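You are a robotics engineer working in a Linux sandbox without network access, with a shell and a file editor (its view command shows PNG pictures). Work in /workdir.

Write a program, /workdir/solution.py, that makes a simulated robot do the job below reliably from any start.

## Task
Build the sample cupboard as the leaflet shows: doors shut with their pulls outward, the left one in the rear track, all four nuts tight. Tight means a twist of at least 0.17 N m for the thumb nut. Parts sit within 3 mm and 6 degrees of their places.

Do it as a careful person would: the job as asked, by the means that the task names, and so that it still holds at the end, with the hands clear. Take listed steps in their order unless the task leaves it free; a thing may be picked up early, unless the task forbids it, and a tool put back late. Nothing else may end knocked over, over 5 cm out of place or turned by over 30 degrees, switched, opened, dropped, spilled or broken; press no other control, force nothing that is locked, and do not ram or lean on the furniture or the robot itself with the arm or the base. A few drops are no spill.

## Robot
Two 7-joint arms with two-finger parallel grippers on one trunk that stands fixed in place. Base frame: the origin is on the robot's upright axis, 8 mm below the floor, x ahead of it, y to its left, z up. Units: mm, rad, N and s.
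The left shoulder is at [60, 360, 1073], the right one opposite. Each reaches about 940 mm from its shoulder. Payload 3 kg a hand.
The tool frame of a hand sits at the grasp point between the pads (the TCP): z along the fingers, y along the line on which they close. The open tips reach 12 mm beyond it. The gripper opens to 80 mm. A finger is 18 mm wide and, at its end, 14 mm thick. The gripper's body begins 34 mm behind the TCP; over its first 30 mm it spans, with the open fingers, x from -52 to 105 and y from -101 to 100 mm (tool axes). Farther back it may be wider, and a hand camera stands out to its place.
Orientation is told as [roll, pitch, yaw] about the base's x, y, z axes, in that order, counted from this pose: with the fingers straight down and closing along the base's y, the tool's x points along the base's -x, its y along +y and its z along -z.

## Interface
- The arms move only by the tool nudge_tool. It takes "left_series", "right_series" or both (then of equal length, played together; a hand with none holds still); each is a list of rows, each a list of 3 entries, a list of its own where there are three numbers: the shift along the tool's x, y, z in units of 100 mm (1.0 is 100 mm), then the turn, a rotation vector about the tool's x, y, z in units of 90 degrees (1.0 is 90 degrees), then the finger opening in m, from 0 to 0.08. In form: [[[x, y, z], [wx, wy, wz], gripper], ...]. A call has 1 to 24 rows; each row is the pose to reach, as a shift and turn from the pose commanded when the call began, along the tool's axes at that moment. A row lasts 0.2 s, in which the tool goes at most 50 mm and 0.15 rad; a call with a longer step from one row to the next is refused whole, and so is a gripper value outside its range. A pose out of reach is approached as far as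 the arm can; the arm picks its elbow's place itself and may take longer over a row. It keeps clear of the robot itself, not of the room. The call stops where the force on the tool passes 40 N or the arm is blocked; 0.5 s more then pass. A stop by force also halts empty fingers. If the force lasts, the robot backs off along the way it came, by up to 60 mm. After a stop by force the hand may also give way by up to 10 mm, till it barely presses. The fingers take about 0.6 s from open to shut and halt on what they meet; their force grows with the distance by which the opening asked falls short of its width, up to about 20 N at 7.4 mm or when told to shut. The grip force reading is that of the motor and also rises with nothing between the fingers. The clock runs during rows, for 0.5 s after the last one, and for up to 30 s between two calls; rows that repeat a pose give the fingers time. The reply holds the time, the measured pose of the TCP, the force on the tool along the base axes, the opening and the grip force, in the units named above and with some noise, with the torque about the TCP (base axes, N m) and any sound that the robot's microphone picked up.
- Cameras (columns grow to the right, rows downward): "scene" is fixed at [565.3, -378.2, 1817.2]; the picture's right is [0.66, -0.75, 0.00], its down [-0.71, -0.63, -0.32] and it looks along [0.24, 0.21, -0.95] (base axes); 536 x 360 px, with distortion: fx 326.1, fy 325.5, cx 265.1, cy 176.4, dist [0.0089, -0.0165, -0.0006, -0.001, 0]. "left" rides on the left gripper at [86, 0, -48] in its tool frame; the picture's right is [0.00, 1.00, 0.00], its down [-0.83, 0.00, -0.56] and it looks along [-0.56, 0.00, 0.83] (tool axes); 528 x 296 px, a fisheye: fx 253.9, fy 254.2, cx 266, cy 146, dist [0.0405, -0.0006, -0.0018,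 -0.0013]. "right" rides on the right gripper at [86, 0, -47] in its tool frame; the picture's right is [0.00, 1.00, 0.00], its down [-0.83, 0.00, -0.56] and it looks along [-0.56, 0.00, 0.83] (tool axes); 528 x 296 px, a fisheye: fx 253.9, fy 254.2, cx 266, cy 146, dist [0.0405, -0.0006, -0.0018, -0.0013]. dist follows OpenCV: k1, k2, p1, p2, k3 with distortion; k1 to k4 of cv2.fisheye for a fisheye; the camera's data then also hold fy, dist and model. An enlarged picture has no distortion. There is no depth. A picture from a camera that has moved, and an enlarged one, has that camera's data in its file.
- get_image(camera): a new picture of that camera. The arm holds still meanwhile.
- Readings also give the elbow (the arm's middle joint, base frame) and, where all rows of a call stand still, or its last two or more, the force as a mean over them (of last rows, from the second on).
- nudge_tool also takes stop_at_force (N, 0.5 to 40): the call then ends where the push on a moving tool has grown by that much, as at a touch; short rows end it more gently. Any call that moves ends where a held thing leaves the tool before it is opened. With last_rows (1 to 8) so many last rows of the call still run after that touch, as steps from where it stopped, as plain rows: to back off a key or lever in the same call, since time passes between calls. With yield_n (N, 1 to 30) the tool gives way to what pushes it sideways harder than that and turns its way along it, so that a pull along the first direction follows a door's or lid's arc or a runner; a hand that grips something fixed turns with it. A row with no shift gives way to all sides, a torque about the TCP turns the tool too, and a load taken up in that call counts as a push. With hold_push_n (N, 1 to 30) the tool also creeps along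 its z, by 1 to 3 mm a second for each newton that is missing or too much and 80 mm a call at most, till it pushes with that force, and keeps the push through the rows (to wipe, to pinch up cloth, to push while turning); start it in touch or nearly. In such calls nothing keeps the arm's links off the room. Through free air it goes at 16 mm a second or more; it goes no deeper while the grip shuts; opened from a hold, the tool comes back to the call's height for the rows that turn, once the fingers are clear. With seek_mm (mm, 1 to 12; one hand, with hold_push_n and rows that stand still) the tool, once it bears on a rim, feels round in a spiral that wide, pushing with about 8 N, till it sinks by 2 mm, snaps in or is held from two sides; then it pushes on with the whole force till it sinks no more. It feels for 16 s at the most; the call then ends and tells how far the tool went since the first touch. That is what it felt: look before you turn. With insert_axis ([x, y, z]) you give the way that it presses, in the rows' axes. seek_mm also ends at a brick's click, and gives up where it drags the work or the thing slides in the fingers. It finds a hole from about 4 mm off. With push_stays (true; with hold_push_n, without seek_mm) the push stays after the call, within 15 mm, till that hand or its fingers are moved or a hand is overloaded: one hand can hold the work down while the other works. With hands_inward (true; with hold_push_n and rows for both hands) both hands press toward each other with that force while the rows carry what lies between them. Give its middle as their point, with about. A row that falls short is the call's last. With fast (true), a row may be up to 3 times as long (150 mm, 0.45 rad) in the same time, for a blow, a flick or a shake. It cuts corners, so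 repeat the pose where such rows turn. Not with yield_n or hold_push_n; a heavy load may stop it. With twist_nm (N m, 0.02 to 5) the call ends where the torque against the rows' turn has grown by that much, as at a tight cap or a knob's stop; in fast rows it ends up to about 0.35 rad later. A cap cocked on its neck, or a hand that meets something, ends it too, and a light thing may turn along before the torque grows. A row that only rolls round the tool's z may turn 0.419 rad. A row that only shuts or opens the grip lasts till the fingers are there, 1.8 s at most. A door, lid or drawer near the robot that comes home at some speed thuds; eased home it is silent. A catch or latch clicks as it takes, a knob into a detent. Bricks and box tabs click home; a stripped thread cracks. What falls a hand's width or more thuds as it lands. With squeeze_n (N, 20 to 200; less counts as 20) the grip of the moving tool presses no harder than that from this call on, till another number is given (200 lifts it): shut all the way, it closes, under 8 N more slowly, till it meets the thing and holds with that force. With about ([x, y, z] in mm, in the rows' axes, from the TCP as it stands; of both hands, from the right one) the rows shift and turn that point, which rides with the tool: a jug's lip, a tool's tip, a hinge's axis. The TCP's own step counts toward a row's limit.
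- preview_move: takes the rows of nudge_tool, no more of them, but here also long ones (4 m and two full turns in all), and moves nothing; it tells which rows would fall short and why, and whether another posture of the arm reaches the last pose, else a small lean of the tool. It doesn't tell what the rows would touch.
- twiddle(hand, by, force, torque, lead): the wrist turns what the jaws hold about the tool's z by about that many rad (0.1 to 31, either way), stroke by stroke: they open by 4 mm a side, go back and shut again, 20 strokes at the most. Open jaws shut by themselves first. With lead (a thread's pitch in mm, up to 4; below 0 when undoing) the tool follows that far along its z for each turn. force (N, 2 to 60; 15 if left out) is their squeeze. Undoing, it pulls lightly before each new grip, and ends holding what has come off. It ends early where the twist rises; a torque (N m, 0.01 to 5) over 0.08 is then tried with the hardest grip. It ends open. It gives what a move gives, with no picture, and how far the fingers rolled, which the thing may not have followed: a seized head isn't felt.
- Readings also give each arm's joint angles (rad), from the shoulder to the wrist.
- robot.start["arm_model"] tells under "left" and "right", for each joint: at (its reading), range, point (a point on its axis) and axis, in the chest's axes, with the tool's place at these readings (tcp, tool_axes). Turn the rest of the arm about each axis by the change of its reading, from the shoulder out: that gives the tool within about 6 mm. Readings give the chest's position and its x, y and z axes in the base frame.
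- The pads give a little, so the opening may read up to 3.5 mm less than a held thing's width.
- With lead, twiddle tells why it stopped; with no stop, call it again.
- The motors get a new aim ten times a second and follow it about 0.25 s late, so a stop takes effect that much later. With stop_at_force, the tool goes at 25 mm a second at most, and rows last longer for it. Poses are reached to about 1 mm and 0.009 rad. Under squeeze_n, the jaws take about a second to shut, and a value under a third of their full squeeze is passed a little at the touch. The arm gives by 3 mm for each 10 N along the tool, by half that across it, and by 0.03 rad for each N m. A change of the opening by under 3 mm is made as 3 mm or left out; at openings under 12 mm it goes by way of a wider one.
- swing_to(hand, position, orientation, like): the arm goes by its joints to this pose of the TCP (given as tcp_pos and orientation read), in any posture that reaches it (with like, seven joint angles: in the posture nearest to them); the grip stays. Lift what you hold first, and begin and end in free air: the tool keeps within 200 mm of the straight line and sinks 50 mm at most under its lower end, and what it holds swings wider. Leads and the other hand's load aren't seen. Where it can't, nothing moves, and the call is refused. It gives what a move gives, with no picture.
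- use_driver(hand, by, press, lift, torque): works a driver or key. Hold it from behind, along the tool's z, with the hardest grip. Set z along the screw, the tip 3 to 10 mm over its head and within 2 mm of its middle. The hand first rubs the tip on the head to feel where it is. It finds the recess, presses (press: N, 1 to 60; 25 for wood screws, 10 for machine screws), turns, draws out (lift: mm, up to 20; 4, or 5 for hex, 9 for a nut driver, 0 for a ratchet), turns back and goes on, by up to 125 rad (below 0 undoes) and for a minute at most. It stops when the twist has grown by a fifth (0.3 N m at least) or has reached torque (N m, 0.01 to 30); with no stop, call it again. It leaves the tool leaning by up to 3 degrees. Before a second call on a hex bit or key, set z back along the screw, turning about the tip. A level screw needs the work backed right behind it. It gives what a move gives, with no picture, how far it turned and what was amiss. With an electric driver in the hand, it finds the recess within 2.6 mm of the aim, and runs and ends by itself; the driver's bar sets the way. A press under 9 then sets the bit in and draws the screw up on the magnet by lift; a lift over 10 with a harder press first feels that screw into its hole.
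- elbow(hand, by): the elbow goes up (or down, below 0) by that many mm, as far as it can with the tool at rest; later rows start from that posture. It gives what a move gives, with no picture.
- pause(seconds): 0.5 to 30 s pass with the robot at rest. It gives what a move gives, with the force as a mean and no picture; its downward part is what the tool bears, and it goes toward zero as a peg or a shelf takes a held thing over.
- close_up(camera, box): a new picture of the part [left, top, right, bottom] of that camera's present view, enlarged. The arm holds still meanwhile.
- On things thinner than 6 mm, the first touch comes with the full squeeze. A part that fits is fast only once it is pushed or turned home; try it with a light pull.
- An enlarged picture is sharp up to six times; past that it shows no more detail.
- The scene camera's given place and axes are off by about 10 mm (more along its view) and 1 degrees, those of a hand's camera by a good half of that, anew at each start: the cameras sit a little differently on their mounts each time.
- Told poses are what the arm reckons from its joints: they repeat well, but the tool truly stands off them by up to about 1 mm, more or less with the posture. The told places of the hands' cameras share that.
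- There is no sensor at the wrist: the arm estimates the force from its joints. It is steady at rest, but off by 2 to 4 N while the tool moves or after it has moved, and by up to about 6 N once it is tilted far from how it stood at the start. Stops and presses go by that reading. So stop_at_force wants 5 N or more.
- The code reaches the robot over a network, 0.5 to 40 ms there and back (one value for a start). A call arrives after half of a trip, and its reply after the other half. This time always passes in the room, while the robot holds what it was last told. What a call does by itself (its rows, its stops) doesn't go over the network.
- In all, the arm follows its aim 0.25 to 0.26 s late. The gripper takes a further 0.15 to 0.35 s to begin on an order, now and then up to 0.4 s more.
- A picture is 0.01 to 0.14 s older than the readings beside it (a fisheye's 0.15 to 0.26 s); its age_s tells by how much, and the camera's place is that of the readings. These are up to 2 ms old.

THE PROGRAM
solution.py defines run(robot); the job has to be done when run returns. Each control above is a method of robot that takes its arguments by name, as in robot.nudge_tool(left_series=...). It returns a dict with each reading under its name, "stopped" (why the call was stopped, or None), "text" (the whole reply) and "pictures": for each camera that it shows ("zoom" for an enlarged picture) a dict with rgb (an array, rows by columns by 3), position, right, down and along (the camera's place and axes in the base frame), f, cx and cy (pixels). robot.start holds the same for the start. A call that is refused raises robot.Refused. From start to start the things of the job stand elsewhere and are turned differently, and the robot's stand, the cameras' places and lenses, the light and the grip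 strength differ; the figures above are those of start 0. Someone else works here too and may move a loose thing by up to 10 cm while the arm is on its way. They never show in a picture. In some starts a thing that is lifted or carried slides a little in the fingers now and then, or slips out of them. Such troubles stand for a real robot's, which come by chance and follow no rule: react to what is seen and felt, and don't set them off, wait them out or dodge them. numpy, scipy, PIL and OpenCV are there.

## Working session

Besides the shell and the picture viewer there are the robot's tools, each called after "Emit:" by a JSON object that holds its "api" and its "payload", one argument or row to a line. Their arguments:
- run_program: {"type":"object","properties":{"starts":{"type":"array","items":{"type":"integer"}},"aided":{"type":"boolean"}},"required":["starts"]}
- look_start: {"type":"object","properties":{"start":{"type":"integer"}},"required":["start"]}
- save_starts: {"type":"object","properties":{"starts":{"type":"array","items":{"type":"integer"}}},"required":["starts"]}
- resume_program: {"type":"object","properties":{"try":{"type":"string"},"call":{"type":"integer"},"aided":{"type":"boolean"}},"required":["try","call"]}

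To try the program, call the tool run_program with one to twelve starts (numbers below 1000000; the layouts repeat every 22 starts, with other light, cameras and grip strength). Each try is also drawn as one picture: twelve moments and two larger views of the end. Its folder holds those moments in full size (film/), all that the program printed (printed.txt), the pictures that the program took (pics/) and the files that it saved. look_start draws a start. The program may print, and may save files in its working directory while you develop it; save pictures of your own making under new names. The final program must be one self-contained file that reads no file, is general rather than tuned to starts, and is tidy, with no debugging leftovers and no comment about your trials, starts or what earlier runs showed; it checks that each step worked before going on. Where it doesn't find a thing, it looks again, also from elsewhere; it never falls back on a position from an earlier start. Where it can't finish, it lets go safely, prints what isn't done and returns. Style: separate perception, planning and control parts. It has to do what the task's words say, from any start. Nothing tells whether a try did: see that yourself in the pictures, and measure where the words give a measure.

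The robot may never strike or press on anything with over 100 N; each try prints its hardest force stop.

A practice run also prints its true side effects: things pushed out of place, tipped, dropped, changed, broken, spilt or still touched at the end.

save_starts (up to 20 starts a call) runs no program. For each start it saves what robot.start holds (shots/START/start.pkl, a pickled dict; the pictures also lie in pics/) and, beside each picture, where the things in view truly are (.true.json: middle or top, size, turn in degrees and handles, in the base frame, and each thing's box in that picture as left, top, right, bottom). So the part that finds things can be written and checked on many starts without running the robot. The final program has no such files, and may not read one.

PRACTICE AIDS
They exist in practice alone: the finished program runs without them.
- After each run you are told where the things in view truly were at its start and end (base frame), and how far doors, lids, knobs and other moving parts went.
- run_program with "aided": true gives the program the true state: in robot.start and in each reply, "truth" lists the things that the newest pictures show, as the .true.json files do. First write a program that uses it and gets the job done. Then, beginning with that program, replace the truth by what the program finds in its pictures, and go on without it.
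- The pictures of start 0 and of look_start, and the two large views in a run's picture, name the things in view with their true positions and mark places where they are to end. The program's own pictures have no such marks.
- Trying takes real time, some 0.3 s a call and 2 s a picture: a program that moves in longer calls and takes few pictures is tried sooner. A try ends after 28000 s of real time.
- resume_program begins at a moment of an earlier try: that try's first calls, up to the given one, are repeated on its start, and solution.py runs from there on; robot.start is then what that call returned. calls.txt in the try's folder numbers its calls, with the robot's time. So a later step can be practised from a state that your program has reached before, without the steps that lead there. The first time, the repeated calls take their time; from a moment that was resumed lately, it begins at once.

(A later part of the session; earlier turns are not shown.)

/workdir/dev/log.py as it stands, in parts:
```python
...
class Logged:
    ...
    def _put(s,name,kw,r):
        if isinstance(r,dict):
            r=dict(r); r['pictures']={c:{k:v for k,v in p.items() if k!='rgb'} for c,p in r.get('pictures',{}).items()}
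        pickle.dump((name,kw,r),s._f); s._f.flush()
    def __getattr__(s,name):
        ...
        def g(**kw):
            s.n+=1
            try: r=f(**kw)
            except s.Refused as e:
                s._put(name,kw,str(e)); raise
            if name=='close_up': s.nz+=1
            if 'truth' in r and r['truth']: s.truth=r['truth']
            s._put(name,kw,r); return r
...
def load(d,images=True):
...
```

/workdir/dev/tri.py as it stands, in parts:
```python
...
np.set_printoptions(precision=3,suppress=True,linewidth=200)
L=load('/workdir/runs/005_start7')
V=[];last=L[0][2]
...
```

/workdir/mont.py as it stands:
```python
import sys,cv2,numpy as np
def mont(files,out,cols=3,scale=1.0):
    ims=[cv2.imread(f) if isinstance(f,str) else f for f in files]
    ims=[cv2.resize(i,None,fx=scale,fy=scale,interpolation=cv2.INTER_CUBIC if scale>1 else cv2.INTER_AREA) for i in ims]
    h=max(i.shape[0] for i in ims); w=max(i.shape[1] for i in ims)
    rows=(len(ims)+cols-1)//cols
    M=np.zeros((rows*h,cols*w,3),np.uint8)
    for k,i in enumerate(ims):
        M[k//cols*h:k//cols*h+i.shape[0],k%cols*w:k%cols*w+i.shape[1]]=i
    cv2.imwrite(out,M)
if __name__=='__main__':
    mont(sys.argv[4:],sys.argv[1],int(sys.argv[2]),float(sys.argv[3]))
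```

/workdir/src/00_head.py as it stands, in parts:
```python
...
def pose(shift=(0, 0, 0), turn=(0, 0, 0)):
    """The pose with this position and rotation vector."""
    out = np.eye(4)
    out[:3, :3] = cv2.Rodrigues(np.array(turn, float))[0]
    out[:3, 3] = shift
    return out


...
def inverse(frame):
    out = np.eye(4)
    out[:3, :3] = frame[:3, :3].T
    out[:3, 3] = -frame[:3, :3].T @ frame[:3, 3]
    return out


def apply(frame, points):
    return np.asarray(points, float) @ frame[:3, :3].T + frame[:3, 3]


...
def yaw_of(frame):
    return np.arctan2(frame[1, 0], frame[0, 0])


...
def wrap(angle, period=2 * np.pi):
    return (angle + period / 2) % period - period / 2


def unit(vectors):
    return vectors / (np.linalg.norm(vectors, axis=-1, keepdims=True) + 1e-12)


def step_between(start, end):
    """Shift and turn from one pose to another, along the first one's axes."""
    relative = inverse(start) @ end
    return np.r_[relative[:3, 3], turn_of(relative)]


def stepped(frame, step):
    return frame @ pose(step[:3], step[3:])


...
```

View /tmp/a.png

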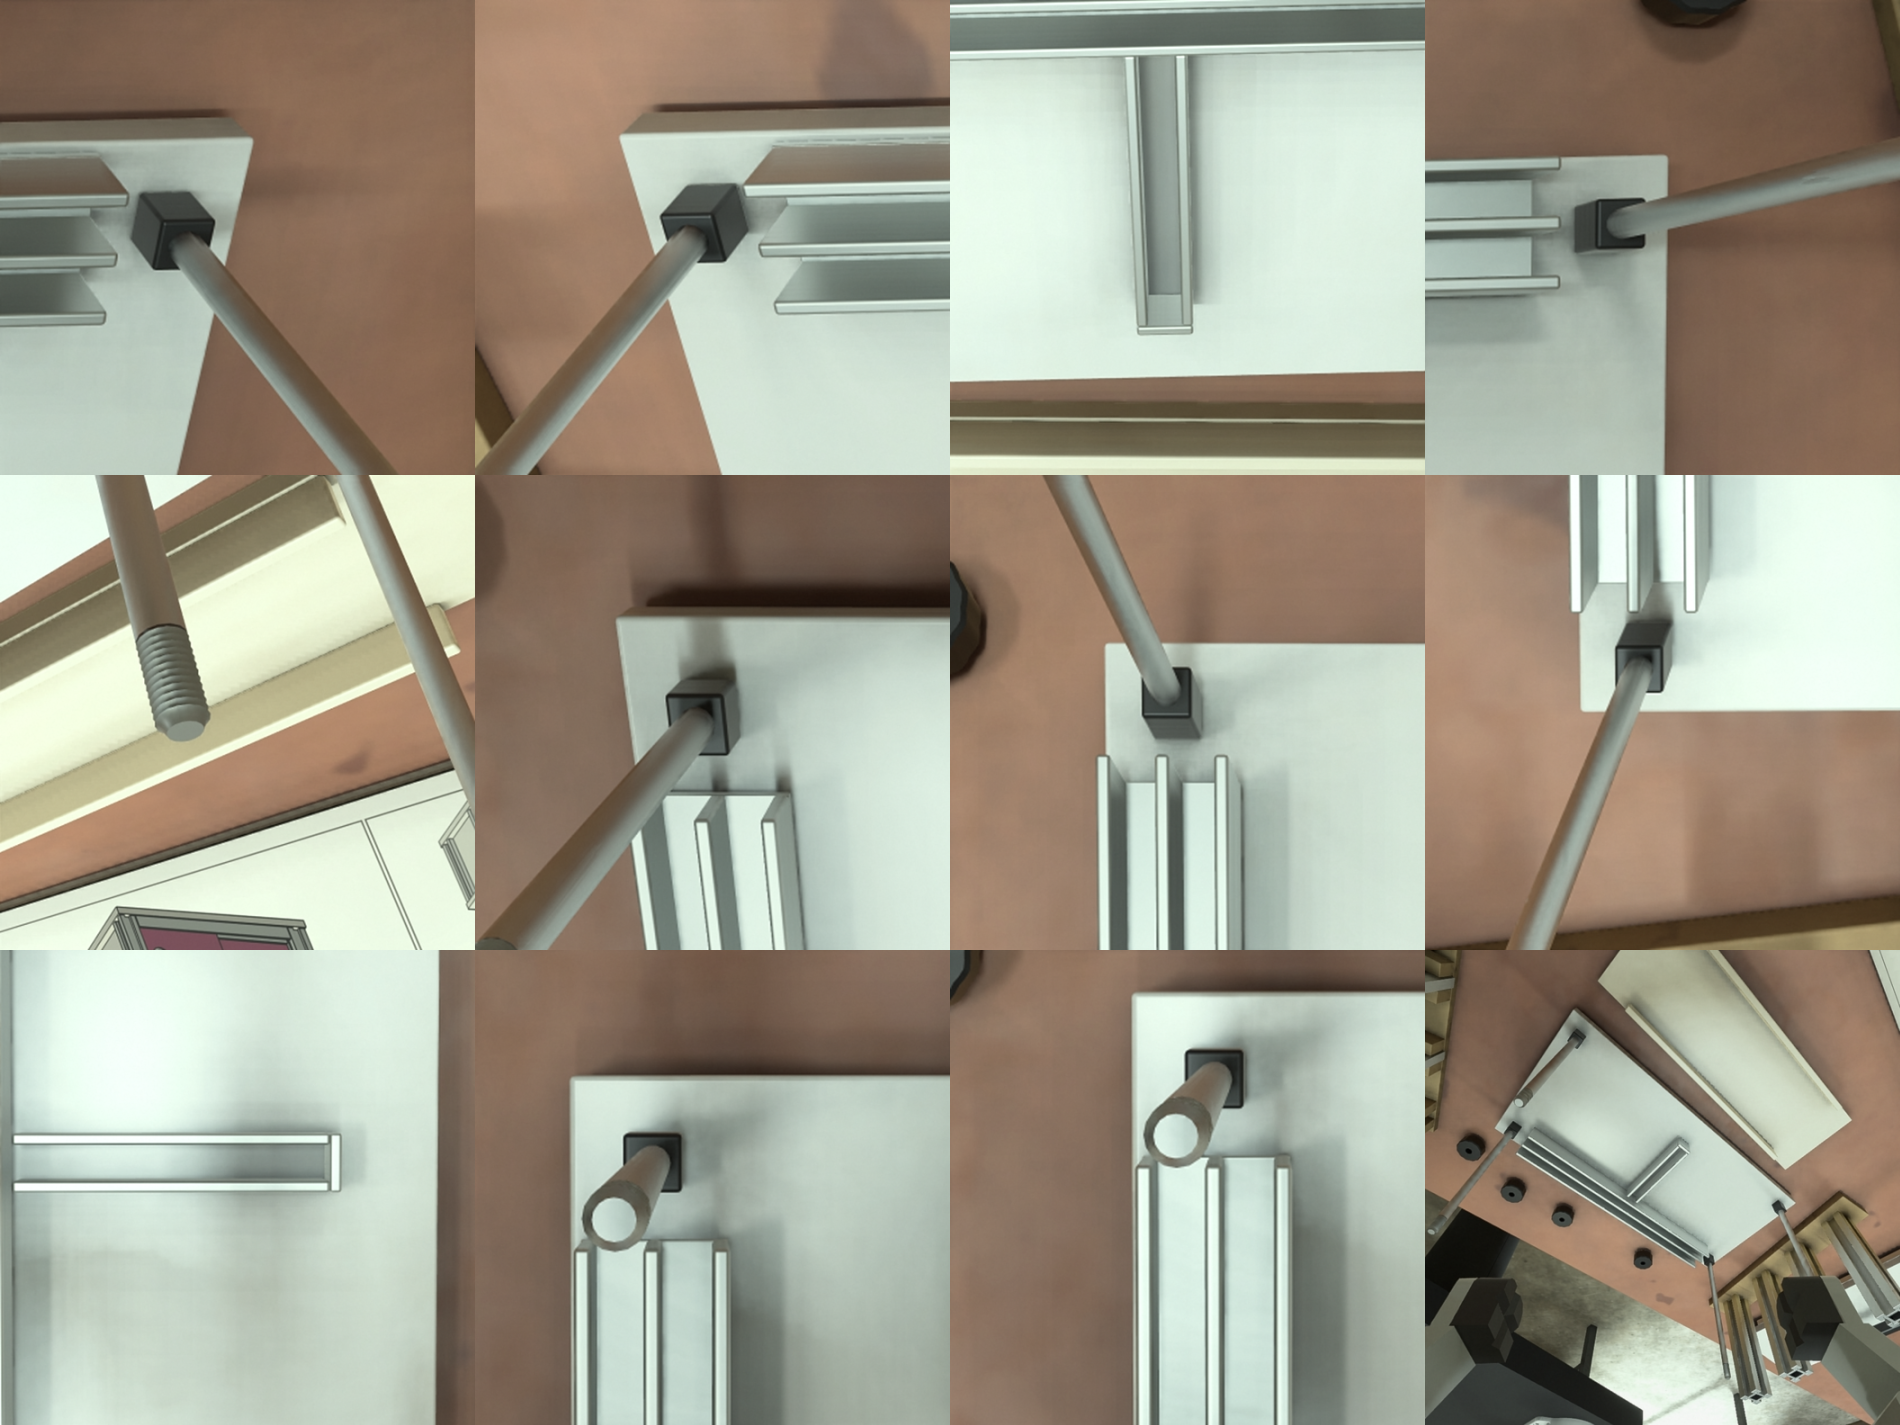

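View /tmp/b.png

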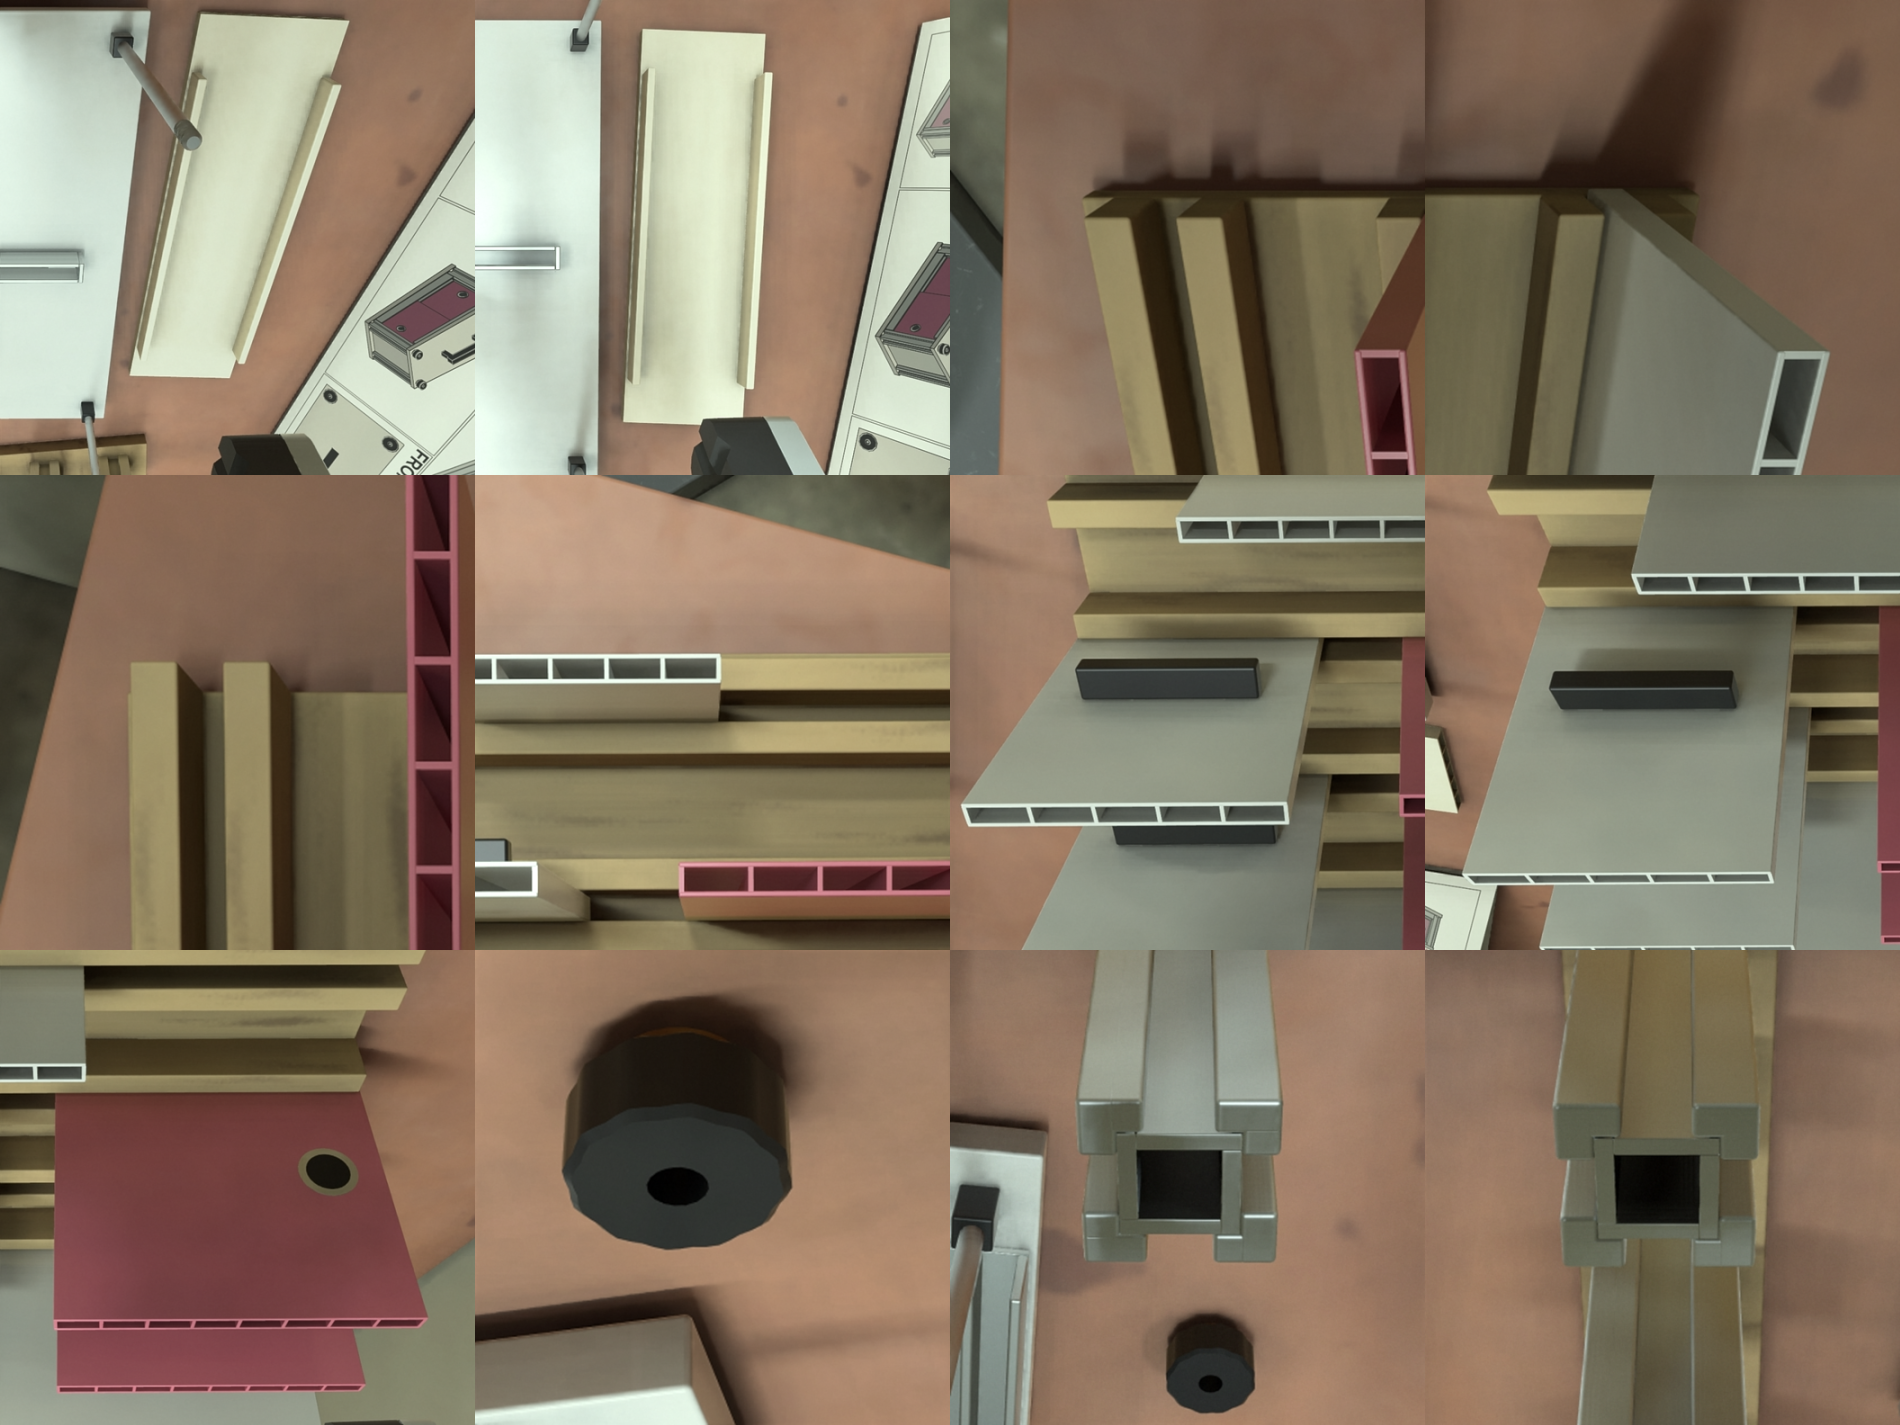

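```bash
cd /workdir; cat > src/10_shapes.py <<'EOF'
# ======================================================================
# The kit's shapes
# ======================================================================


def span(value):
    """A (low, high) pair, or a width that is centred on zero."""
    return (-value / 2, value / 2) if np.isscalar(value) else tuple(sorted(value))


def block(x, y, z):
    return np.array([span(x), span(y), span(z)], float).T


def around(middle, width):
    return middle - width / 2, middle + width / 2


class Shape:
    """Blocks and upright cylinders, with the edges that a camera sees of them.

    The origin is the middle of the foot. rods are (x, y, radius, low, high),
    rings are (centre, radius, axis) and lines are pairs of points on a face.
    """

    def __init__(self, name, blocks=(), rods=(), rings=(), lines=(), symmetry=2):
        self.name = name
        self.symmetry = symmetry
        self.blocks = np.array(blocks, float).reshape(-1, 2, 3)
        self.rods = np.array(rods, float).reshape(-1, 5)
        self.solids = np.array(list(self.blocks) + [
            block(around(x, 2 * r), around(y, 2 * r), (low, high)) for x, y, r, low, high in rods])
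        self.low, self.high = self.solids[:, 0].min(0), self.solids[:, 1].max(0)
        self.middle = (self.low + self.high) / 2
        self.height = self.high[2]
        self.corners = np.array(list(itertools.product(*zip(self.low, self.high))))
        pieces = [edge for low, high in self.blocks for edge in self._block_edges(low, high)]
        pieces += [self._line(*ends) for ends in lines]
        pieces += [arc for ring in rings for arc in self._ring(*ring)]
        self.pieces = [piece for piece in pieces if len(piece[0])]
        self.edges = self._joined(self.pieces)

    @staticmethod
    def _joined(pieces):
        numbers = [np.full(len(points), k) for k, (points, _) in enumerate(pieces)]
        return (np.concatenate([p for p, _ in pieces]), np.concatenate([t for _, t in pieces]),
                np.concatenate(numbers))

    @staticmethod
    def _line(start, end):
        start, end = np.array(start, float), np.array(end, float)
        length, tangent = np.linalg.norm(end - start), unit(end - start)
        along = np.linspace(1, length - 1, int(length - 1) if length > 3.5 else 0)
        return start + along[:, None] * tangent, np.tile(tangent, (len(along), 1))

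    @staticmethod
    def _ring(centre, radius, axis):
        first, second = np.eye(3)[(axis + 1) % 3], np.eye(3)[(axis + 2) % 3]
        angles = np.linspace(0, 2 * np.pi, 4 * int(2 * radius), endpoint=False)
        for arc in np.split(angles[:, None], 4):
            yield (np.array(centre) + radius * (np.cos(arc) * first + np.sin(arc) * second),
                   np.cos(arc) * second - np.sin(arc) * first)

    def _block_edges(self, low, high):
        """The stretches of a block's edges that stick out of the whole shape."""
        for axis in range(3):
            others = [k for k in range(3) if k != axis]
            for corner in itertools.product(*[(low[k], high[k]) for k in others]):
                start, end = low.copy(), high.copy()
                start[others] = end[others] = corner
                points, tangents = self._line(start, end)
                filled = np.zeros(len(points), int)
                for signs in itertools.product((-0.2, 0.2), repeat=2):
                    probe = points[:, None].copy()
                    probe[:, 0, others] += signs
                    filled += ((probe > self.blocks[:, 0]) & (probe < self.blocks[:, 1])).all(2).any(1)
                yield points[filled == 1], tangents[filled == 1]

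    def edges_from(self, eye):
        """Points, tangents and edge numbers, with the cylinders' outlines as seen from eye."""
        if not len(self.rods):
            return self.edges
        pieces = list(self.pieces)
        for x, y, radius, low, high in self.rods:
            towards = np.arctan2(eye[1] - y, eye[0] - x)
            half = np.arccos(min(1.0, radius / (np.hypot(eye[0] - x, eye[1] - y) + 1e-9)))
            for angle in (towards - half, towards + half):
                u, v = x + radius * np.cos(angle), y + radius * np.sin(angle)
                pieces.append(self._line((u, v, low), (u, v, high)))
        return self._joined(pieces)

    def hides(self, points, eye, margin):
        """Which points the shape, grown by margin, hides from eye."""
        ray = eye - points
        ray[np.abs(ray) < 1e-9] = 1e-9

        def crossing(low, high, origin, way):
            a, b = (low - margin - origin) / way, (high + margin - origin) / way
            return np.maximum(np.minimum(a, b).max(-1), 0), np.minimum(np.maximum(a, b).min(-1), 1)

        hidden = np.zeros(len(points), bool)
        near = np.flatnonzero(np.less(*crossing(self.low, self.high, points, ray)))
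        points, ray = points[near], ray[near]
        hit = np.less(*crossing(self.blocks[:, 0], self.blocks[:, 1], points[:, None], ray[:, None])).any(1)
        for x, y, radius, low, high in self.rods:
            enter, leave = crossing(low, high, points[:, 2:], ray[:, 2:])
            offset, square = points[:, :2] - (x, y), (ray[:, :2] ** 2).sum(1)
            closest = np.clip(-(offset * ray[:, :2]).sum(1) / square, enter, leave)
            gap = np.linalg.norm(offset + closest[:, None] * ray[:, :2], axis=1)
            hit |= (enter < leave) & (gap < radius + margin)
        hidden[near] = hit
        return hidden


@dataclass(eq=False)
class Body:
    """A shape at a pose."""
    shape: Shape
    pose: np.ndarray

    @property
    def middle(self):
        return apply(self.pose, self.shape.middle)

    @property
    def corners(self):
        return apply(self.pose, self.shape.corners)


def fluted_panel(name, width, height, flutes, blocks=(), rings=(), symmetry=2):
    """A twin-wall panel; the mouths of its flutes show in its upper and lower edge."""
    pitch = (width - 1.2) / flutes
    lines = []
    for k, z in itertools.product(range(flutes), (0, height)):
        left, right = around((k - (flutes - 1) / 2) * pitch, pitch - 1.2)
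        mouth = [(left, -2.8, z), (right, -2.8, z), (right, 2.8, z), (left, 2.8, z)]
        lines += list(zip(mouth, mouth[1:] + mouth[:1]))
    return Shape(name, [block(width, 8, (0, height)), *blocks], rings=rings, lines=lines, symmetry=symmetry)


FLOOR = 14.0            # the base plate's upper face above the table
ROD_TIP = 169.0
ROD_PLACES = [(x, y) for y in (55.0, -55.0) for x in (-135.0, 135.0)]
POST_HEIGHT = 130.0
SIGNS = (-1, 1)

BASE = Shape(
    "base",
    [block(300, 140, (4, FLOOR))]
    + [block(around(x, 10), around(y, 10), (FLOOR, FLOOR + 12)) for x, y in ROD_PLACES]
    + [block(242, around(y, 2), (FLOOR, FLOOR + 20)) for y in (-67, -55, -43)]
    + [block(around(6 * s, 2), (-42, 40), (FLOOR, FLOOR + 12)) for s in SIGNS]
    + [block(14, (40, 42), (FLOOR, FLOOR + 12))],
    rods=[(x, y, 3.0, FLOOR + 12, ROD_TIP - 1.5) for x, y in ROD_PLACES],
    rings=[((x, y, ROD_TIP), 1.8, 2) for x, y in ROD_PLACES], symmetry=1)
POST = Shape(
    "corner post",
    [block((5 * a, 13 * a), (5 * b, 13 * b), (0, POST_HEIGHT)) for a in SIGNS for b in SIGNS]
    + [block((5.6 * s, 8 * s), 16, (0, POST_HEIGHT)) for s in SIGNS]
    + [block(16, (5.6 * s, 8 * s), (0, POST_HEIGHT)) for s in SIGNS], symmetry=4)
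BACK = fluted_panel("back panel", 252, 129, 14)
SIDE = fluted_panel("side panel", 92, 129, 5, [block(60, (-16, -4), (62, 70))], symmetry=1)
DIVIDER = fluted_panel("divider", 78, 68, 5)
DOOR = fluted_panel("door", 128, 126, 8, symmetry=1,
                    rings=[((-44, 4.1 * s, 63), r, 1) for s in SIGNS for r in (9, 12)])
SHELF = Shape("shelf", [block(258, 80, (0, 6))] + [block(200, (36 * s, 40 * s), (6, 24)) for s in SIGNS])
TOP = Shape(
    "top",
    [block(300, 140, (0, 10)), block(110, 14, (34, 48))]
    + [block(around(46 * s, 12), 12, (10, 34)) for s in SIGNS]
    + [block(242, around(y, 2), (-6, 0)) for y in (-68, -42)],
    rings=[((x, y, 10), 4.5, 2) for x, y in ROD_PLACES], symmetry=1)
NUT = Shape("thumb nut", rods=[(0, 0, 12.2, 4, 16), (0, 0, 8, 0, 4)],
            rings=[((0, 0, 16), 12.2, 2), ((0, 0, 16), 3.2, 2), ((0, 0, 4), 12.2, 2)], symmetry=0)
RACK_SLOTS = (-93, -31, 31, 93)
RACK = Shape("rack", [block(250, 220, (0, 9))]
             + [block(250, around(y + 10 * s, 10), (9, 33)) for y in RACK_SLOTS for s in SIGNS])
STAND = Shape("stand", [block(250, 50, (0, 12))])


EOF
cat > src/20_vision.py <<'EOF'
# ======================================================================
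# Perception: fitting the shapes' edges to pictures
# ======================================================================

DIRECTIONS = 8      # edges are sorted into so many directions


class View:
    """A pinhole picture, with the edges in it and the pose of its camera."""

    def __init__(self, picture, eye, hands=()):
        self.eye = eye
        self.hands = list(hands)
        self.told = np.eye(4)
        axes = np.array([picture["right"], picture["down"], picture["along"]]).T
        self.told[:3, :3] = Rotation.from_matrix(axes).as_matrix()
        self.told[:3, 3] = picture["position"]
        self.focal = picture["f"]
        self.centre = np.array([picture["cx"], picture["cy"]]) - 0.5
        self.image = cv2.GaussianBlur(np.asarray(picture["rgb"], np.float32), (0, 0), 0.6)
        self.size = np.array(self.image.shape[1::-1])
        self.noise = max(0.35, float(np.median(np.linalg.norm(
            self.image[::3, 2:] - self.image[::3, :-2], axis=2))) / 2)
        self._distances = None

    @property
    def pose(self):
        return self.told @ self.eye.correction

    def project(self, points):
        """Pixels and depths of points in the base frame."""
        local = apply(inverse(self.pose), points)
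        depth = local[..., 2]
        return local[..., :2] / np.maximum(depth, 1.0)[..., None] * self.focal + self.centre, depth

    def holds(self, pixels, depth):
        return (depth > 10) & ((pixels > 3) & (pixels < self.size - 4)).all(-1)

    def sees(self, points, bodies=()):
        """Which points are in the picture with no hand and none of the bodies before them."""
        seen = self.holds(*self.project(points))
        eye = self.pose[:3, 3]
        for body in [*self.hands, *bodies]:
            into, left = inverse(body.pose), np.flatnonzero(seen)
            seen[left] = ~body.shape.hides(apply(into, points[left]), apply(into, eye), 0.8)
        return seen

    def sample(self, pixels):
        """The colours at an array of pixels."""
        grid = np.asarray(pixels, np.float32).reshape(len(pixels), -1, 2)
        if not grid.size:
            return np.zeros(np.shape(pixels)[:-1] + (3,))
        colours = cv2.remap(self.image, grid, None, cv2.INTER_CUBIC, borderMode=cv2.BORDER_REPLICATE)
        return colours.reshape(np.shape(pixels)[:-1] + (3,))

    def colours(self, points, bodies=()):
        """The colours of those points that are in sight."""
        return self.sample(self.project(points[self.sees(points, bodies)])[0])

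    @property
    def edge_distances(self):
        """For each direction, every pixel's distance to the next edge that runs that way."""
        if self._distances is None:
            self._distances = edge_distances(self.image, self.noise)
        return self._distances


def edge_distances(image, noise):
    dx, dy = cv2.Sobel(image, cv2.CV_32F, 1, 0), cv2.Sobel(image, cv2.CV_32F, 0, 1)
    xx, yy, xy = (dx * dx).sum(2), (dy * dy).sum(2), (dx * dy).sum(2)
    angle = 0.5 * np.arctan2(cv2.blur(2 * xy, (3, 3)), cv2.blur(xx - yy, (3, 3)))
    size = np.sqrt(xx + yy)
    limit = 8 * (1.5 + 2.5 * noise)
    edges = cv2.Canny((size * np.cos(angle)).astype(np.int16), (size * np.sin(angle)).astype(np.int16),
                      limit, 1.8 * limit, L2gradient=True) > 0
    return np.array([
        cv2.distanceTransform(np.uint8(~(edges & (np.abs(wrap(angle - k * np.pi / DIRECTIONS, np.pi)) < 0.36))),
                              cv2.DIST_L2, 3).clip(0, 60) for k in range(DIRECTIONS)])


def direction_of(normals):
    return np.round(np.arctan2(normals[:, 1], normals[:, 0]) * DIRECTIONS / np.pi).astype(int) % DIRECTIONS


class Outline:
    """The edge points of a body that a view should show."""

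    def __init__(self, body, view, others=(), spacing=4.0):
        self.view = view
        eye = apply(inverse(body.pose), view.pose[:3, 3])
        local, tangents, numbers = body.shape.edges_from(eye)
        points = apply(body.pose, local)
        pixels, depth = view.project(points)
        run = view.project(apply(body.pose, local + tangents))[0] - pixels
        stride = np.linalg.norm(run, axis=1)
        keep = np.diff(np.floor(np.cumsum(stride.clip(0, spacing)) / spacing), prepend=-1) > 0
        keep &= view.holds(pixels, depth) & (stride * depth > 0.15 * view.focal)
        keep = np.flatnonzero(keep)
        keep = keep[~body.shape.hides(local[keep], eye, -0.1)]
        keep = keep[view.sees(points[keep], others)]
        keep = keep[~self._crowded(pixels[keep], unit(run[keep]), numbers[keep], spacing)]
        self.points, self.pixels, self.numbers = points[keep], pixels[keep], numbers[keep]
        self.tangents = unit(run[keep])
        self.normals = self.tangents[:, ::-1] * (1, -1)
        self.scale = view.focal / depth[keep]
        self.count = np.bincount(self.numbers)[self.numbers]

    def __len__(self):
        return len(self.points)

    @staticmethod
    def _crowded(pixels, tangents, numbers, spacing):
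        """Points whose edge runs too close beside another one to be told from it."""
        crowded = np.zeros(len(pixels), bool)
        if len(pixels):
            a, b = cKDTree(pixels).query_pairs(spacing, output_type="ndarray").T
            gap = np.abs(((pixels[a] - pixels[b]) * tangents[a, ::-1] * (1, -1)).sum(1))
            clash = (numbers[a] != numbers[b]) & (np.abs((tangents[a] * tangents[b]).sum(1)) > 0.95)
            clash &= (gap > 0.7) & (gap < 2.0)
            crowded[np.where(numbers[a] > numbers[b], a, b)[clash]] = True
        return crowded

    def motion(self, frame):
        """Pixel shift of each point for a small step of the body along and about frame's axes."""
        camera = self.view.pose
        slope = (self.pixels - self.view.centre) / self.view.focal
        per_mm = (camera[:3, :2].T - slope[:, :, None] * camera[:3, 2]) * self.scale[:, None, None]
        per_mm = per_mm @ frame[:3, :3]
        return np.concatenate([per_mm, np.cross(apply(inverse(frame), self.points)[:, None], per_mm)], axis=2)

    def find_edges(self, reach):
        """Looks across each point for the nearest contrasts: sets offsets and strengths."""
        across = np.arange(-reach - 1, reach + 1.1, 0.5)
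        line = self.pixels[:, None] + across[:, None] * self.normals[:, None]
        profile = sum(self.view.sample(line + k * self.tangents[:, None]) for k in (-1.3, 0, 1.3)) / 3
        slope = np.linalg.norm(profile[:, 2:] - profile[:, :-2], axis=2)
        before, here, after = slope[:, :-2], slope[:, 1:-1], slope[:, 2:]
        peaks = np.where((here > before) & (here >= after), here, 0)
        place = across[2:-2] + 0.25 * (after - before) / np.maximum(2 * here - before - after, 1e-6)
        best = np.argsort(-peaks, axis=1)[:, :4]
        peaks = np.take_along_axis(peaks, best, 1)
        self.offsets = np.where(peaks > 0, np.take_along_axis(place, best, 1), 0)
        self.strengths = peaks ** 2 / (peaks ** 2 + (1.2 + 2.5 * self.view.noise) ** 2)
        self.strengths *= np.sqrt(np.minimum(1, 3 * peaks / (peaks[:, :1] + 1e-6)))
        self.variance = 0.3 ** 2 + self.count * (0.15 ** 2 + (0.1 * self.scale) ** 2) / 2

    def matches(self, shift, width):
        """With the points moved by shift pixels: the offsets to aim at and how sure each is."""
        width = np.hypot(width, 0.12 * self.scale)[:, None]
        fits = self.strengths * np.exp(-0.5 * ((self.offsets - shift[:, None]) / width) ** 2)
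        sharp = fits ** 3
        return (sharp * self.offsets).sum(1) / (sharp.sum(1) + 1e-30), fits.max(1)


@dataclass
class Fit:
    """A measured pose, the share of the expected edges that was found, and their number."""
    pose: np.ndarray
    score: float = 0.0
    points: int = 0
    spread: np.ndarray = field(default_factory=lambda: np.full(6, np.inf))


def solve_matches(outlines, slopes, sigma, done, widths):
    """The step of the unknowns that lays the outlines on their edges, and its covariance.

    slopes tell how the unknowns move each point across its edge; sigma is their
    spread before the measurement, and done the step that was taken already.
    """
    step = np.zeros(len(sigma))
    for width in widths:
        matrix, pull = np.diag(sigma ** -2.0), -done / sigma ** 2
        for outline, slope in zip(outlines, slopes):
            aim, sure = outline.matches(slope @ step, width)
            weighted = slope.T * (sure / (sure + 0.15) / outline.variance)
            matrix, pull = matrix + weighted @ slope, pull + weighted @ aim
        step = np.linalg.solve(matrix, pull)
    return step, np.linalg.inv(matrix)


def measured_outlines(body, views, others, reach):
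    outlines = [Outline(body, view, others) for view in views]
    outlines = [outline for outline in outlines if len(outline)]
    for outline in outlines:
        outline.find_edges(reach)
    return outlines


def across(outline, frame):
    return np.einsum("nk,nkj->nj", outline.normals, outline.motion(frame))


def refine(body, views, sigma, pivot, others=(), start=np.zeros(6)):
    """Lays a body that is within a few pixels of its place exactly on the edges."""
    sigma, done = np.array(sigma, float), start.copy()
    fixed = inverse(pivot) @ body.pose
    fit = Fit(body.pose)
    for reach, widths in ((6, (2.5, 2.5, 1.8, 1.3, 1.0)), (4, (1.2, 0.9, 0.7, 0.6, 0.6))):
        frame = stepped(pivot, done)
        outlines = measured_outlines(Body(body.shape, frame @ fixed), views, others, reach)
        if not outlines:
            return fit
        slopes = [across(outline, frame) for outline in outlines]
        step, covariance = solve_matches(outlines, slopes, sigma, done, widths)
        done = step_between(pivot, stepped(frame, step))
        found = np.concatenate([o.matches(s @ step, 0.9)[1] for o, s in zip(outlines, slopes)])
        weights = np.concatenate([o.count for o in outlines]) ** -0.5
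        fit = Fit(stepped(pivot, done) @ fixed, float(np.average(found, weights=weights)), len(found),
                  np.sqrt(np.diag(covariance)))
    return fit


def likely_steps(body, views, sigma, pivot, others, count):
    """Steps within about 2.5 sigma that bring the body's outline near edges of its direction."""
    random = np.random.default_rng(0)
    outlines = [outline for outline in (Outline(body, view, others, 6.0) for view in views) if len(outline)]
    if not outlines:
        return []
    tables = []
    for outline in outlines:
        chance = outline.count ** -0.5
        chosen = random.choice(len(outline), min(len(outline), 240 // len(outlines)), False, chance / chance.sum())
        tables.append((outline.view, outline.pixels[chosen], outline.motion(pivot)[chosen],
                       direction_of(outline.normals[chosen])))
    motion = np.concatenate([table[2] for table in tables]).reshape(-1, 6)
    metric = 2 * motion.T @ motion / len(motion)

    def rate(steps, width):
        total = 0
        for view, pixels, slope, directions in tables:
            moved = pixels[:, :, None] + slope @ steps.T + 0.5
            x, y = (moved[:, k].clip(0, view.size[k] - 1).astype(int) for k in (0, 1))
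            total += (1 / (1 + (view.edge_distances[directions[:, None], y, x] / width) ** 2)).sum(0)
        return 2 * total / len(motion) - 0.004 * ((steps / sigma) ** 2).sum(1)

    def distinct(steps, rates, apart, number):
        kept = []
        while len(kept) < number and rates.max() > -np.inf:
            kept.append(steps[rates.argmax()])
            change = steps - kept[-1]
            rates = np.where(((change @ metric) * change).sum(1) < apart ** 2, -np.inf, rates)
        return np.array(kept)

    width = max(2.0, np.sqrt(np.diag(metric) @ sigma ** 2) / 5)
    steps = np.vstack([np.zeros(6), random.normal(size=(3000, 6)) * sigma * random.uniform(0.2, 1.4, (3000, 1))])
    for number in (24, 16, 10, 6):
        steps = distinct(steps, rate(steps, width), 1.5 * width, number)
        root = np.linalg.cholesky(np.linalg.inv(np.diag(sigma ** -2.0) * 4 + metric * 2 / width ** 2))
        steps = np.vstack([steps, np.repeat(steps, 70, 0) + random.normal(size=(70 * len(steps), 6)) @ root.T])
        width = max(1.3, width / 1.8)
    return distinct(steps, rate(steps, width), 4.0, count)


def locate(body, views, sigma, others=(), pivot=None):
    """Measures the pose of a body that is known to about sigma, along and about pivot's axes."""
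    pivot = body.pose if pivot is None else pivot
    sigma = np.array(sigma, float)
    fits = [refine(body, views, sigma, pivot, others, step)
            for step in likely_steps(body, views, sigma, pivot, others, 3)]
    return max(fits, key=lambda fit: fit.score, default=Fit(body.pose))


def calibrate(eye, body, views, others=()):
    """Finds how a hand camera truly sits on its mount, from views of one level body."""
    for view in views:
        view.eye = eye
    sigma = np.array([8, 8, 8, 0.002, 0.002, 0.05, 6, 6, 8, 0.015, 0.015, 0.015])
    singles = [locate(body, [view], (7, 7, 7, 0.012, 0.012, 0.025), others) for view in views]
    matrix, pull = np.diag(sigma ** -2.0), np.zeros(12)
    good = [(view, fit) for view, fit in zip(views, singles) if fit.score > 0.75 * max(f.score for f in singles)]
    for view, fit in good:
        outline = Outline(body, view, others)
        slope = np.concatenate([outline.motion(body.pose), -outline.motion(view.pose)], axis=2).reshape(-1, 12)
        aim = view.project(apply(fit.pose @ inverse(body.pose), outline.points))[0] - outline.pixels
        matrix, pull = matrix + slope.T @ slope / 50, pull + slope.T @ aim.ravel() / 50
    step, done = np.linalg.solve(matrix, pull), np.zeros(12)
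    for widths in ((2.5, 2, 1.5, 1), (1.2, 1, 0.8, 0.7), None):
        body.pose, eye.correction = stepped(body.pose, step[:6]), stepped(eye.correction, step[6:])
        done = done + step
        outlines = measured_outlines(body, [view for view, _ in good], others, 5)
        if widths:
            slopes = [np.hstack([across(o, body.pose), -across(o, o.view.pose)]) for o in outlines]
            step = solve_matches(outlines, slopes, sigma, done, widths)[0]
    return [float(outline.matches(np.zeros(len(outline)), 0.9)[1].mean()) for outline in outlines]


EOF
cat > dev/vis.py <<'EOF'
import sys,time; sys.path.insert(0,'/workdir/dev'); sys.path.insert(0,'/workdir')
import glob
for f in sorted(glob.glob('/workdir/src/*.py')): exec(compile(open(f).read(),f,'exec'))
from log import load
from mont import mont
np.set_printoptions(precision=3,suppress=True,linewidth=200)
def draw(view,bodies,others=(),k=1):
    im=cv2.resize(np.clip(view.image,0,255).astype(np.uint8)[:,:,::-1],None,fx=k,fy=k,interpolation=cv2.INTER_CUBIC).copy()
    for b in bodies:
        o=Outline(b,view,[c for c in [*bodies,*others] if c is not b])
        if not len(o): continue
        o.find_edges(4); s=o.matches(np.zeros(len(o)),0.9)[1]
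        for p,q in zip(o.pixels,s):
            x,y=np.round((p+.5)*k-.5).astype(int); im[y:y+1+(k>1),x:x+1+(k>1)]=(0,255,0) if q>0.4 else (0,0,255)
    return im
def ps(T): return '(%.1f %.1f %.1f | %.3f %.3f yaw %.2f)'%(*T[:3,3],*(T[:2,2]),np.degrees(yaw_of(T)))
EOF
cat > dev/g1.py <<'EOF'
exec(open('/workdir/dev/vis.py').read())
import pickle
class E:
    def __init__(s): s.correction=np.eye(4)
eyes={'left':E(),'right':E()}
L=load('/workdir/runs/005_start7')
FING=Shape('f',[block(22,(38*s,75*s),(-40,14)) for s in SIGNS]+[block(50,210,(-100,-32))])
M=pose((85.7,-.2,-47),(-0.467,-0.469,1.519))
V=[]
for n,kw,r in L:
    if n=='close_up':
        v=View(r['pictures']['zoom'],eyes[kw['camera']]); v.hands=[Body(FING,v.told@inverse(M))]; v.side=kw['camera']; V.append(v)
def edge_report(body,views,others=(),reach=8,minn=6):
    outs=measured_outlines(body,views,others,reach)
    for k,(P,T) in enumerate(body.shape.pieces):
        A=[];D=[];S=[];SC=[]
        for o in outs:
            m=o.numbers==k
            if m.any(): A.append(across(o,body.pose)[m,:3]); D.append(o.offsets[m]); S.append(o.strengths[m]); SC.append(o.scale[m])
        if not A: continue
        A,D,S,SC=map(np.concatenate,(A,D,S,SC))
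        if len(A)<minn: continue
        t=T[len(T)//2]; ax=[a for a in range(3) if abs(t[a])<0.9][:2]
        g=np.arange(-3,3.01,0.1); G=np.array(np.meshgrid(g,g)).reshape(2,-1)
        sh=A[:,ax]@G
        sc=(S[:,:,None]*np.exp(-.5*((D[:,:,None]-sh[:,None])/np.hypot(.6,.15*SC)[:,None,None])**2)).max(1).mean(0)-0.004*(G**2).sum(0)
        b=sc.argmax()
        print(k,P[0].round(1),P[-1].round(1),'n',len(A),'d'+'xyz'[ax[0]],round(G[0,b],1),'d'+'xyz'[ax[1]],round(G[1,b],1),'score %.2f (%.2f)'%(sc[b],sc[len(sc)//2]))
if __name__=='__main__':
    base=Body(BASE,at(627,83,742,np.radians(-77)))
    for side,idx in (('left',[0,4,9,11,16,23,24]),('right',[43,44,45,46,50,51])):
        t=time.time()
        for i in idx:
            f=locate(base,[V[i]],(7,7,7,.012,.012,.025)); print(i,V[i].focal,V[i].noise,ps(f.pose),f.score,f.points,f.spread,time.time()-t); t=time.time()
        print(calibrate(eyes[side],base,[V[i] for i in idx]),ps(base.pose),step_between(np.eye(4),eyes[side].correction))
    pickle.dump({k:e.correction for k,e in eyes.items()},open('/tmp/corr.pkl','wb'))
    mont([draw(V[i],[base]) for i in [0,1,3,17,19,10]],'/tmp/a.png',3,1.2)
EOF
python3 dev/g1.py
```

```text
0 386.6 0.8325274586677551 (628.4 75.6 731.5 | 0.004 0.013 yaw -77.46) 0.833625438793111 1118 [0.037 0.056 0.086 0.001 0.001 0.   ] 0.16824054718017578
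4 386.7 0.8961420059204102 (622.7 74.3 731.6 | 0.001 0.011 yaw -77.17) 0.8467379436428758 900 [0.047 0.042 0.093 0.    0.001 0.   ] 0.13518071174621582
9 364.2 1.0753192901611328 (626.0 75.0 732.6 | 0.009 0.006 yaw -77.61) 0.8049667639675837 1050 [0.054 0.063 0.101 0.001 0.    0.   ] 0.1289970874786377
11 387.4 1.1818268299102783 (620.1 80.2 731.3 | 0.010 0.004 yaw -77.46) 0.8207273260423215 799 [0.057 0.041 0.093 0.    0.    0.   ] 0.12489914894104004
16 387.3 1.2045862674713135 (618.9 87.0 731.6 | 0.010 0.001 yaw -77.13) 0.8718589182119926 911 [0.046 0.041 0.088 0.    0.001 0.   ] 0.12848496437072754
23 387.4 1.1446641683578491 (620.9 86.2 731.0 | 0.011 -0.003 yaw -77.43) 0.8310313715688717 798 [0.039 0.062 0.099 0.001 0.    0.   ] 0.12753701210021973
24 387.0 0.819807767868042 (624.8 89.1 730.7 | 0.006 -0.007 yaw -77.46) 0.8475983747217484 805 [0.037 0.056 0.076 0.001 0.001 0.   ] 0.1261601448059082
[0.8721043377138243, 0.8779610857964131, 0.8343463599401904, 0.8245702338773131, 0.8651451775299434, 0.863014902034999, 0.8675249808182516] (626.9 82.5 743.3 | 0.002 0.001 yaw -77.24) [  3.118   6.882 -10.515   0.001   0.01    0.002]
43 387.4 1.0891164541244507 (627.9 83.6 738.3 | 0.010 -0.003 yaw -77.17) 0.8257531758212753 1123 [0.037 0.053 0.082 0.001 0.001 0.   ] 0.13727068901062012
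44 379.8 1.0620536804199219 (625.9 82.9 738.3 | 0.014 -0.006 yaw -77.28) 0.8676895722140581 1057 [0.044 0.041 0.113 0.    0.001 0.   ] 0.1318495273590088
45 364.5 1.1627309322357178 (627.1 83.8 739.7 | 0.017 0.014 yaw -76.99) 0.7982641598285053 1049 [0.051 0.065 0.092 0.001 0.    0.   ] 0.1364307403564453
46 386.9 1.2687404155731201 (626.3 81.5 737.1 | 0.005 0.017 yaw -77.08) 0.8248009340689555 866 [0.053 0.04  0.093 0.    0.    0.   ] 0.12790322303771973
50 385.5 1.3461267948150635 (627.1 78.6 738.1 | 0.005 0.018 yaw -77.38) 0.8376750360474291 932 [0.046 0.041 0.086 0.    0.001 0.   ] 0.1307392120361328
51 386.1 1.2685413360595703 (626.9 80.4 738.4 | -0.007 0.016 yaw -77.09) 0.8041501834127552 818 [0.04  0.064 0.1   0.001 0.    0.   ] 0.12654805183410645
[0.8733067772503297, 0.88166325118895, 0.8210768673730616, 0.8198752359426618, 0.855977064030934, 0.8147051386760836] (628.0 81.7 743.8 | -0.001 0.003 yaw -77.28) [ 1.867 -1.864 -5.203 -0.013 -0.009 -0.002]
```

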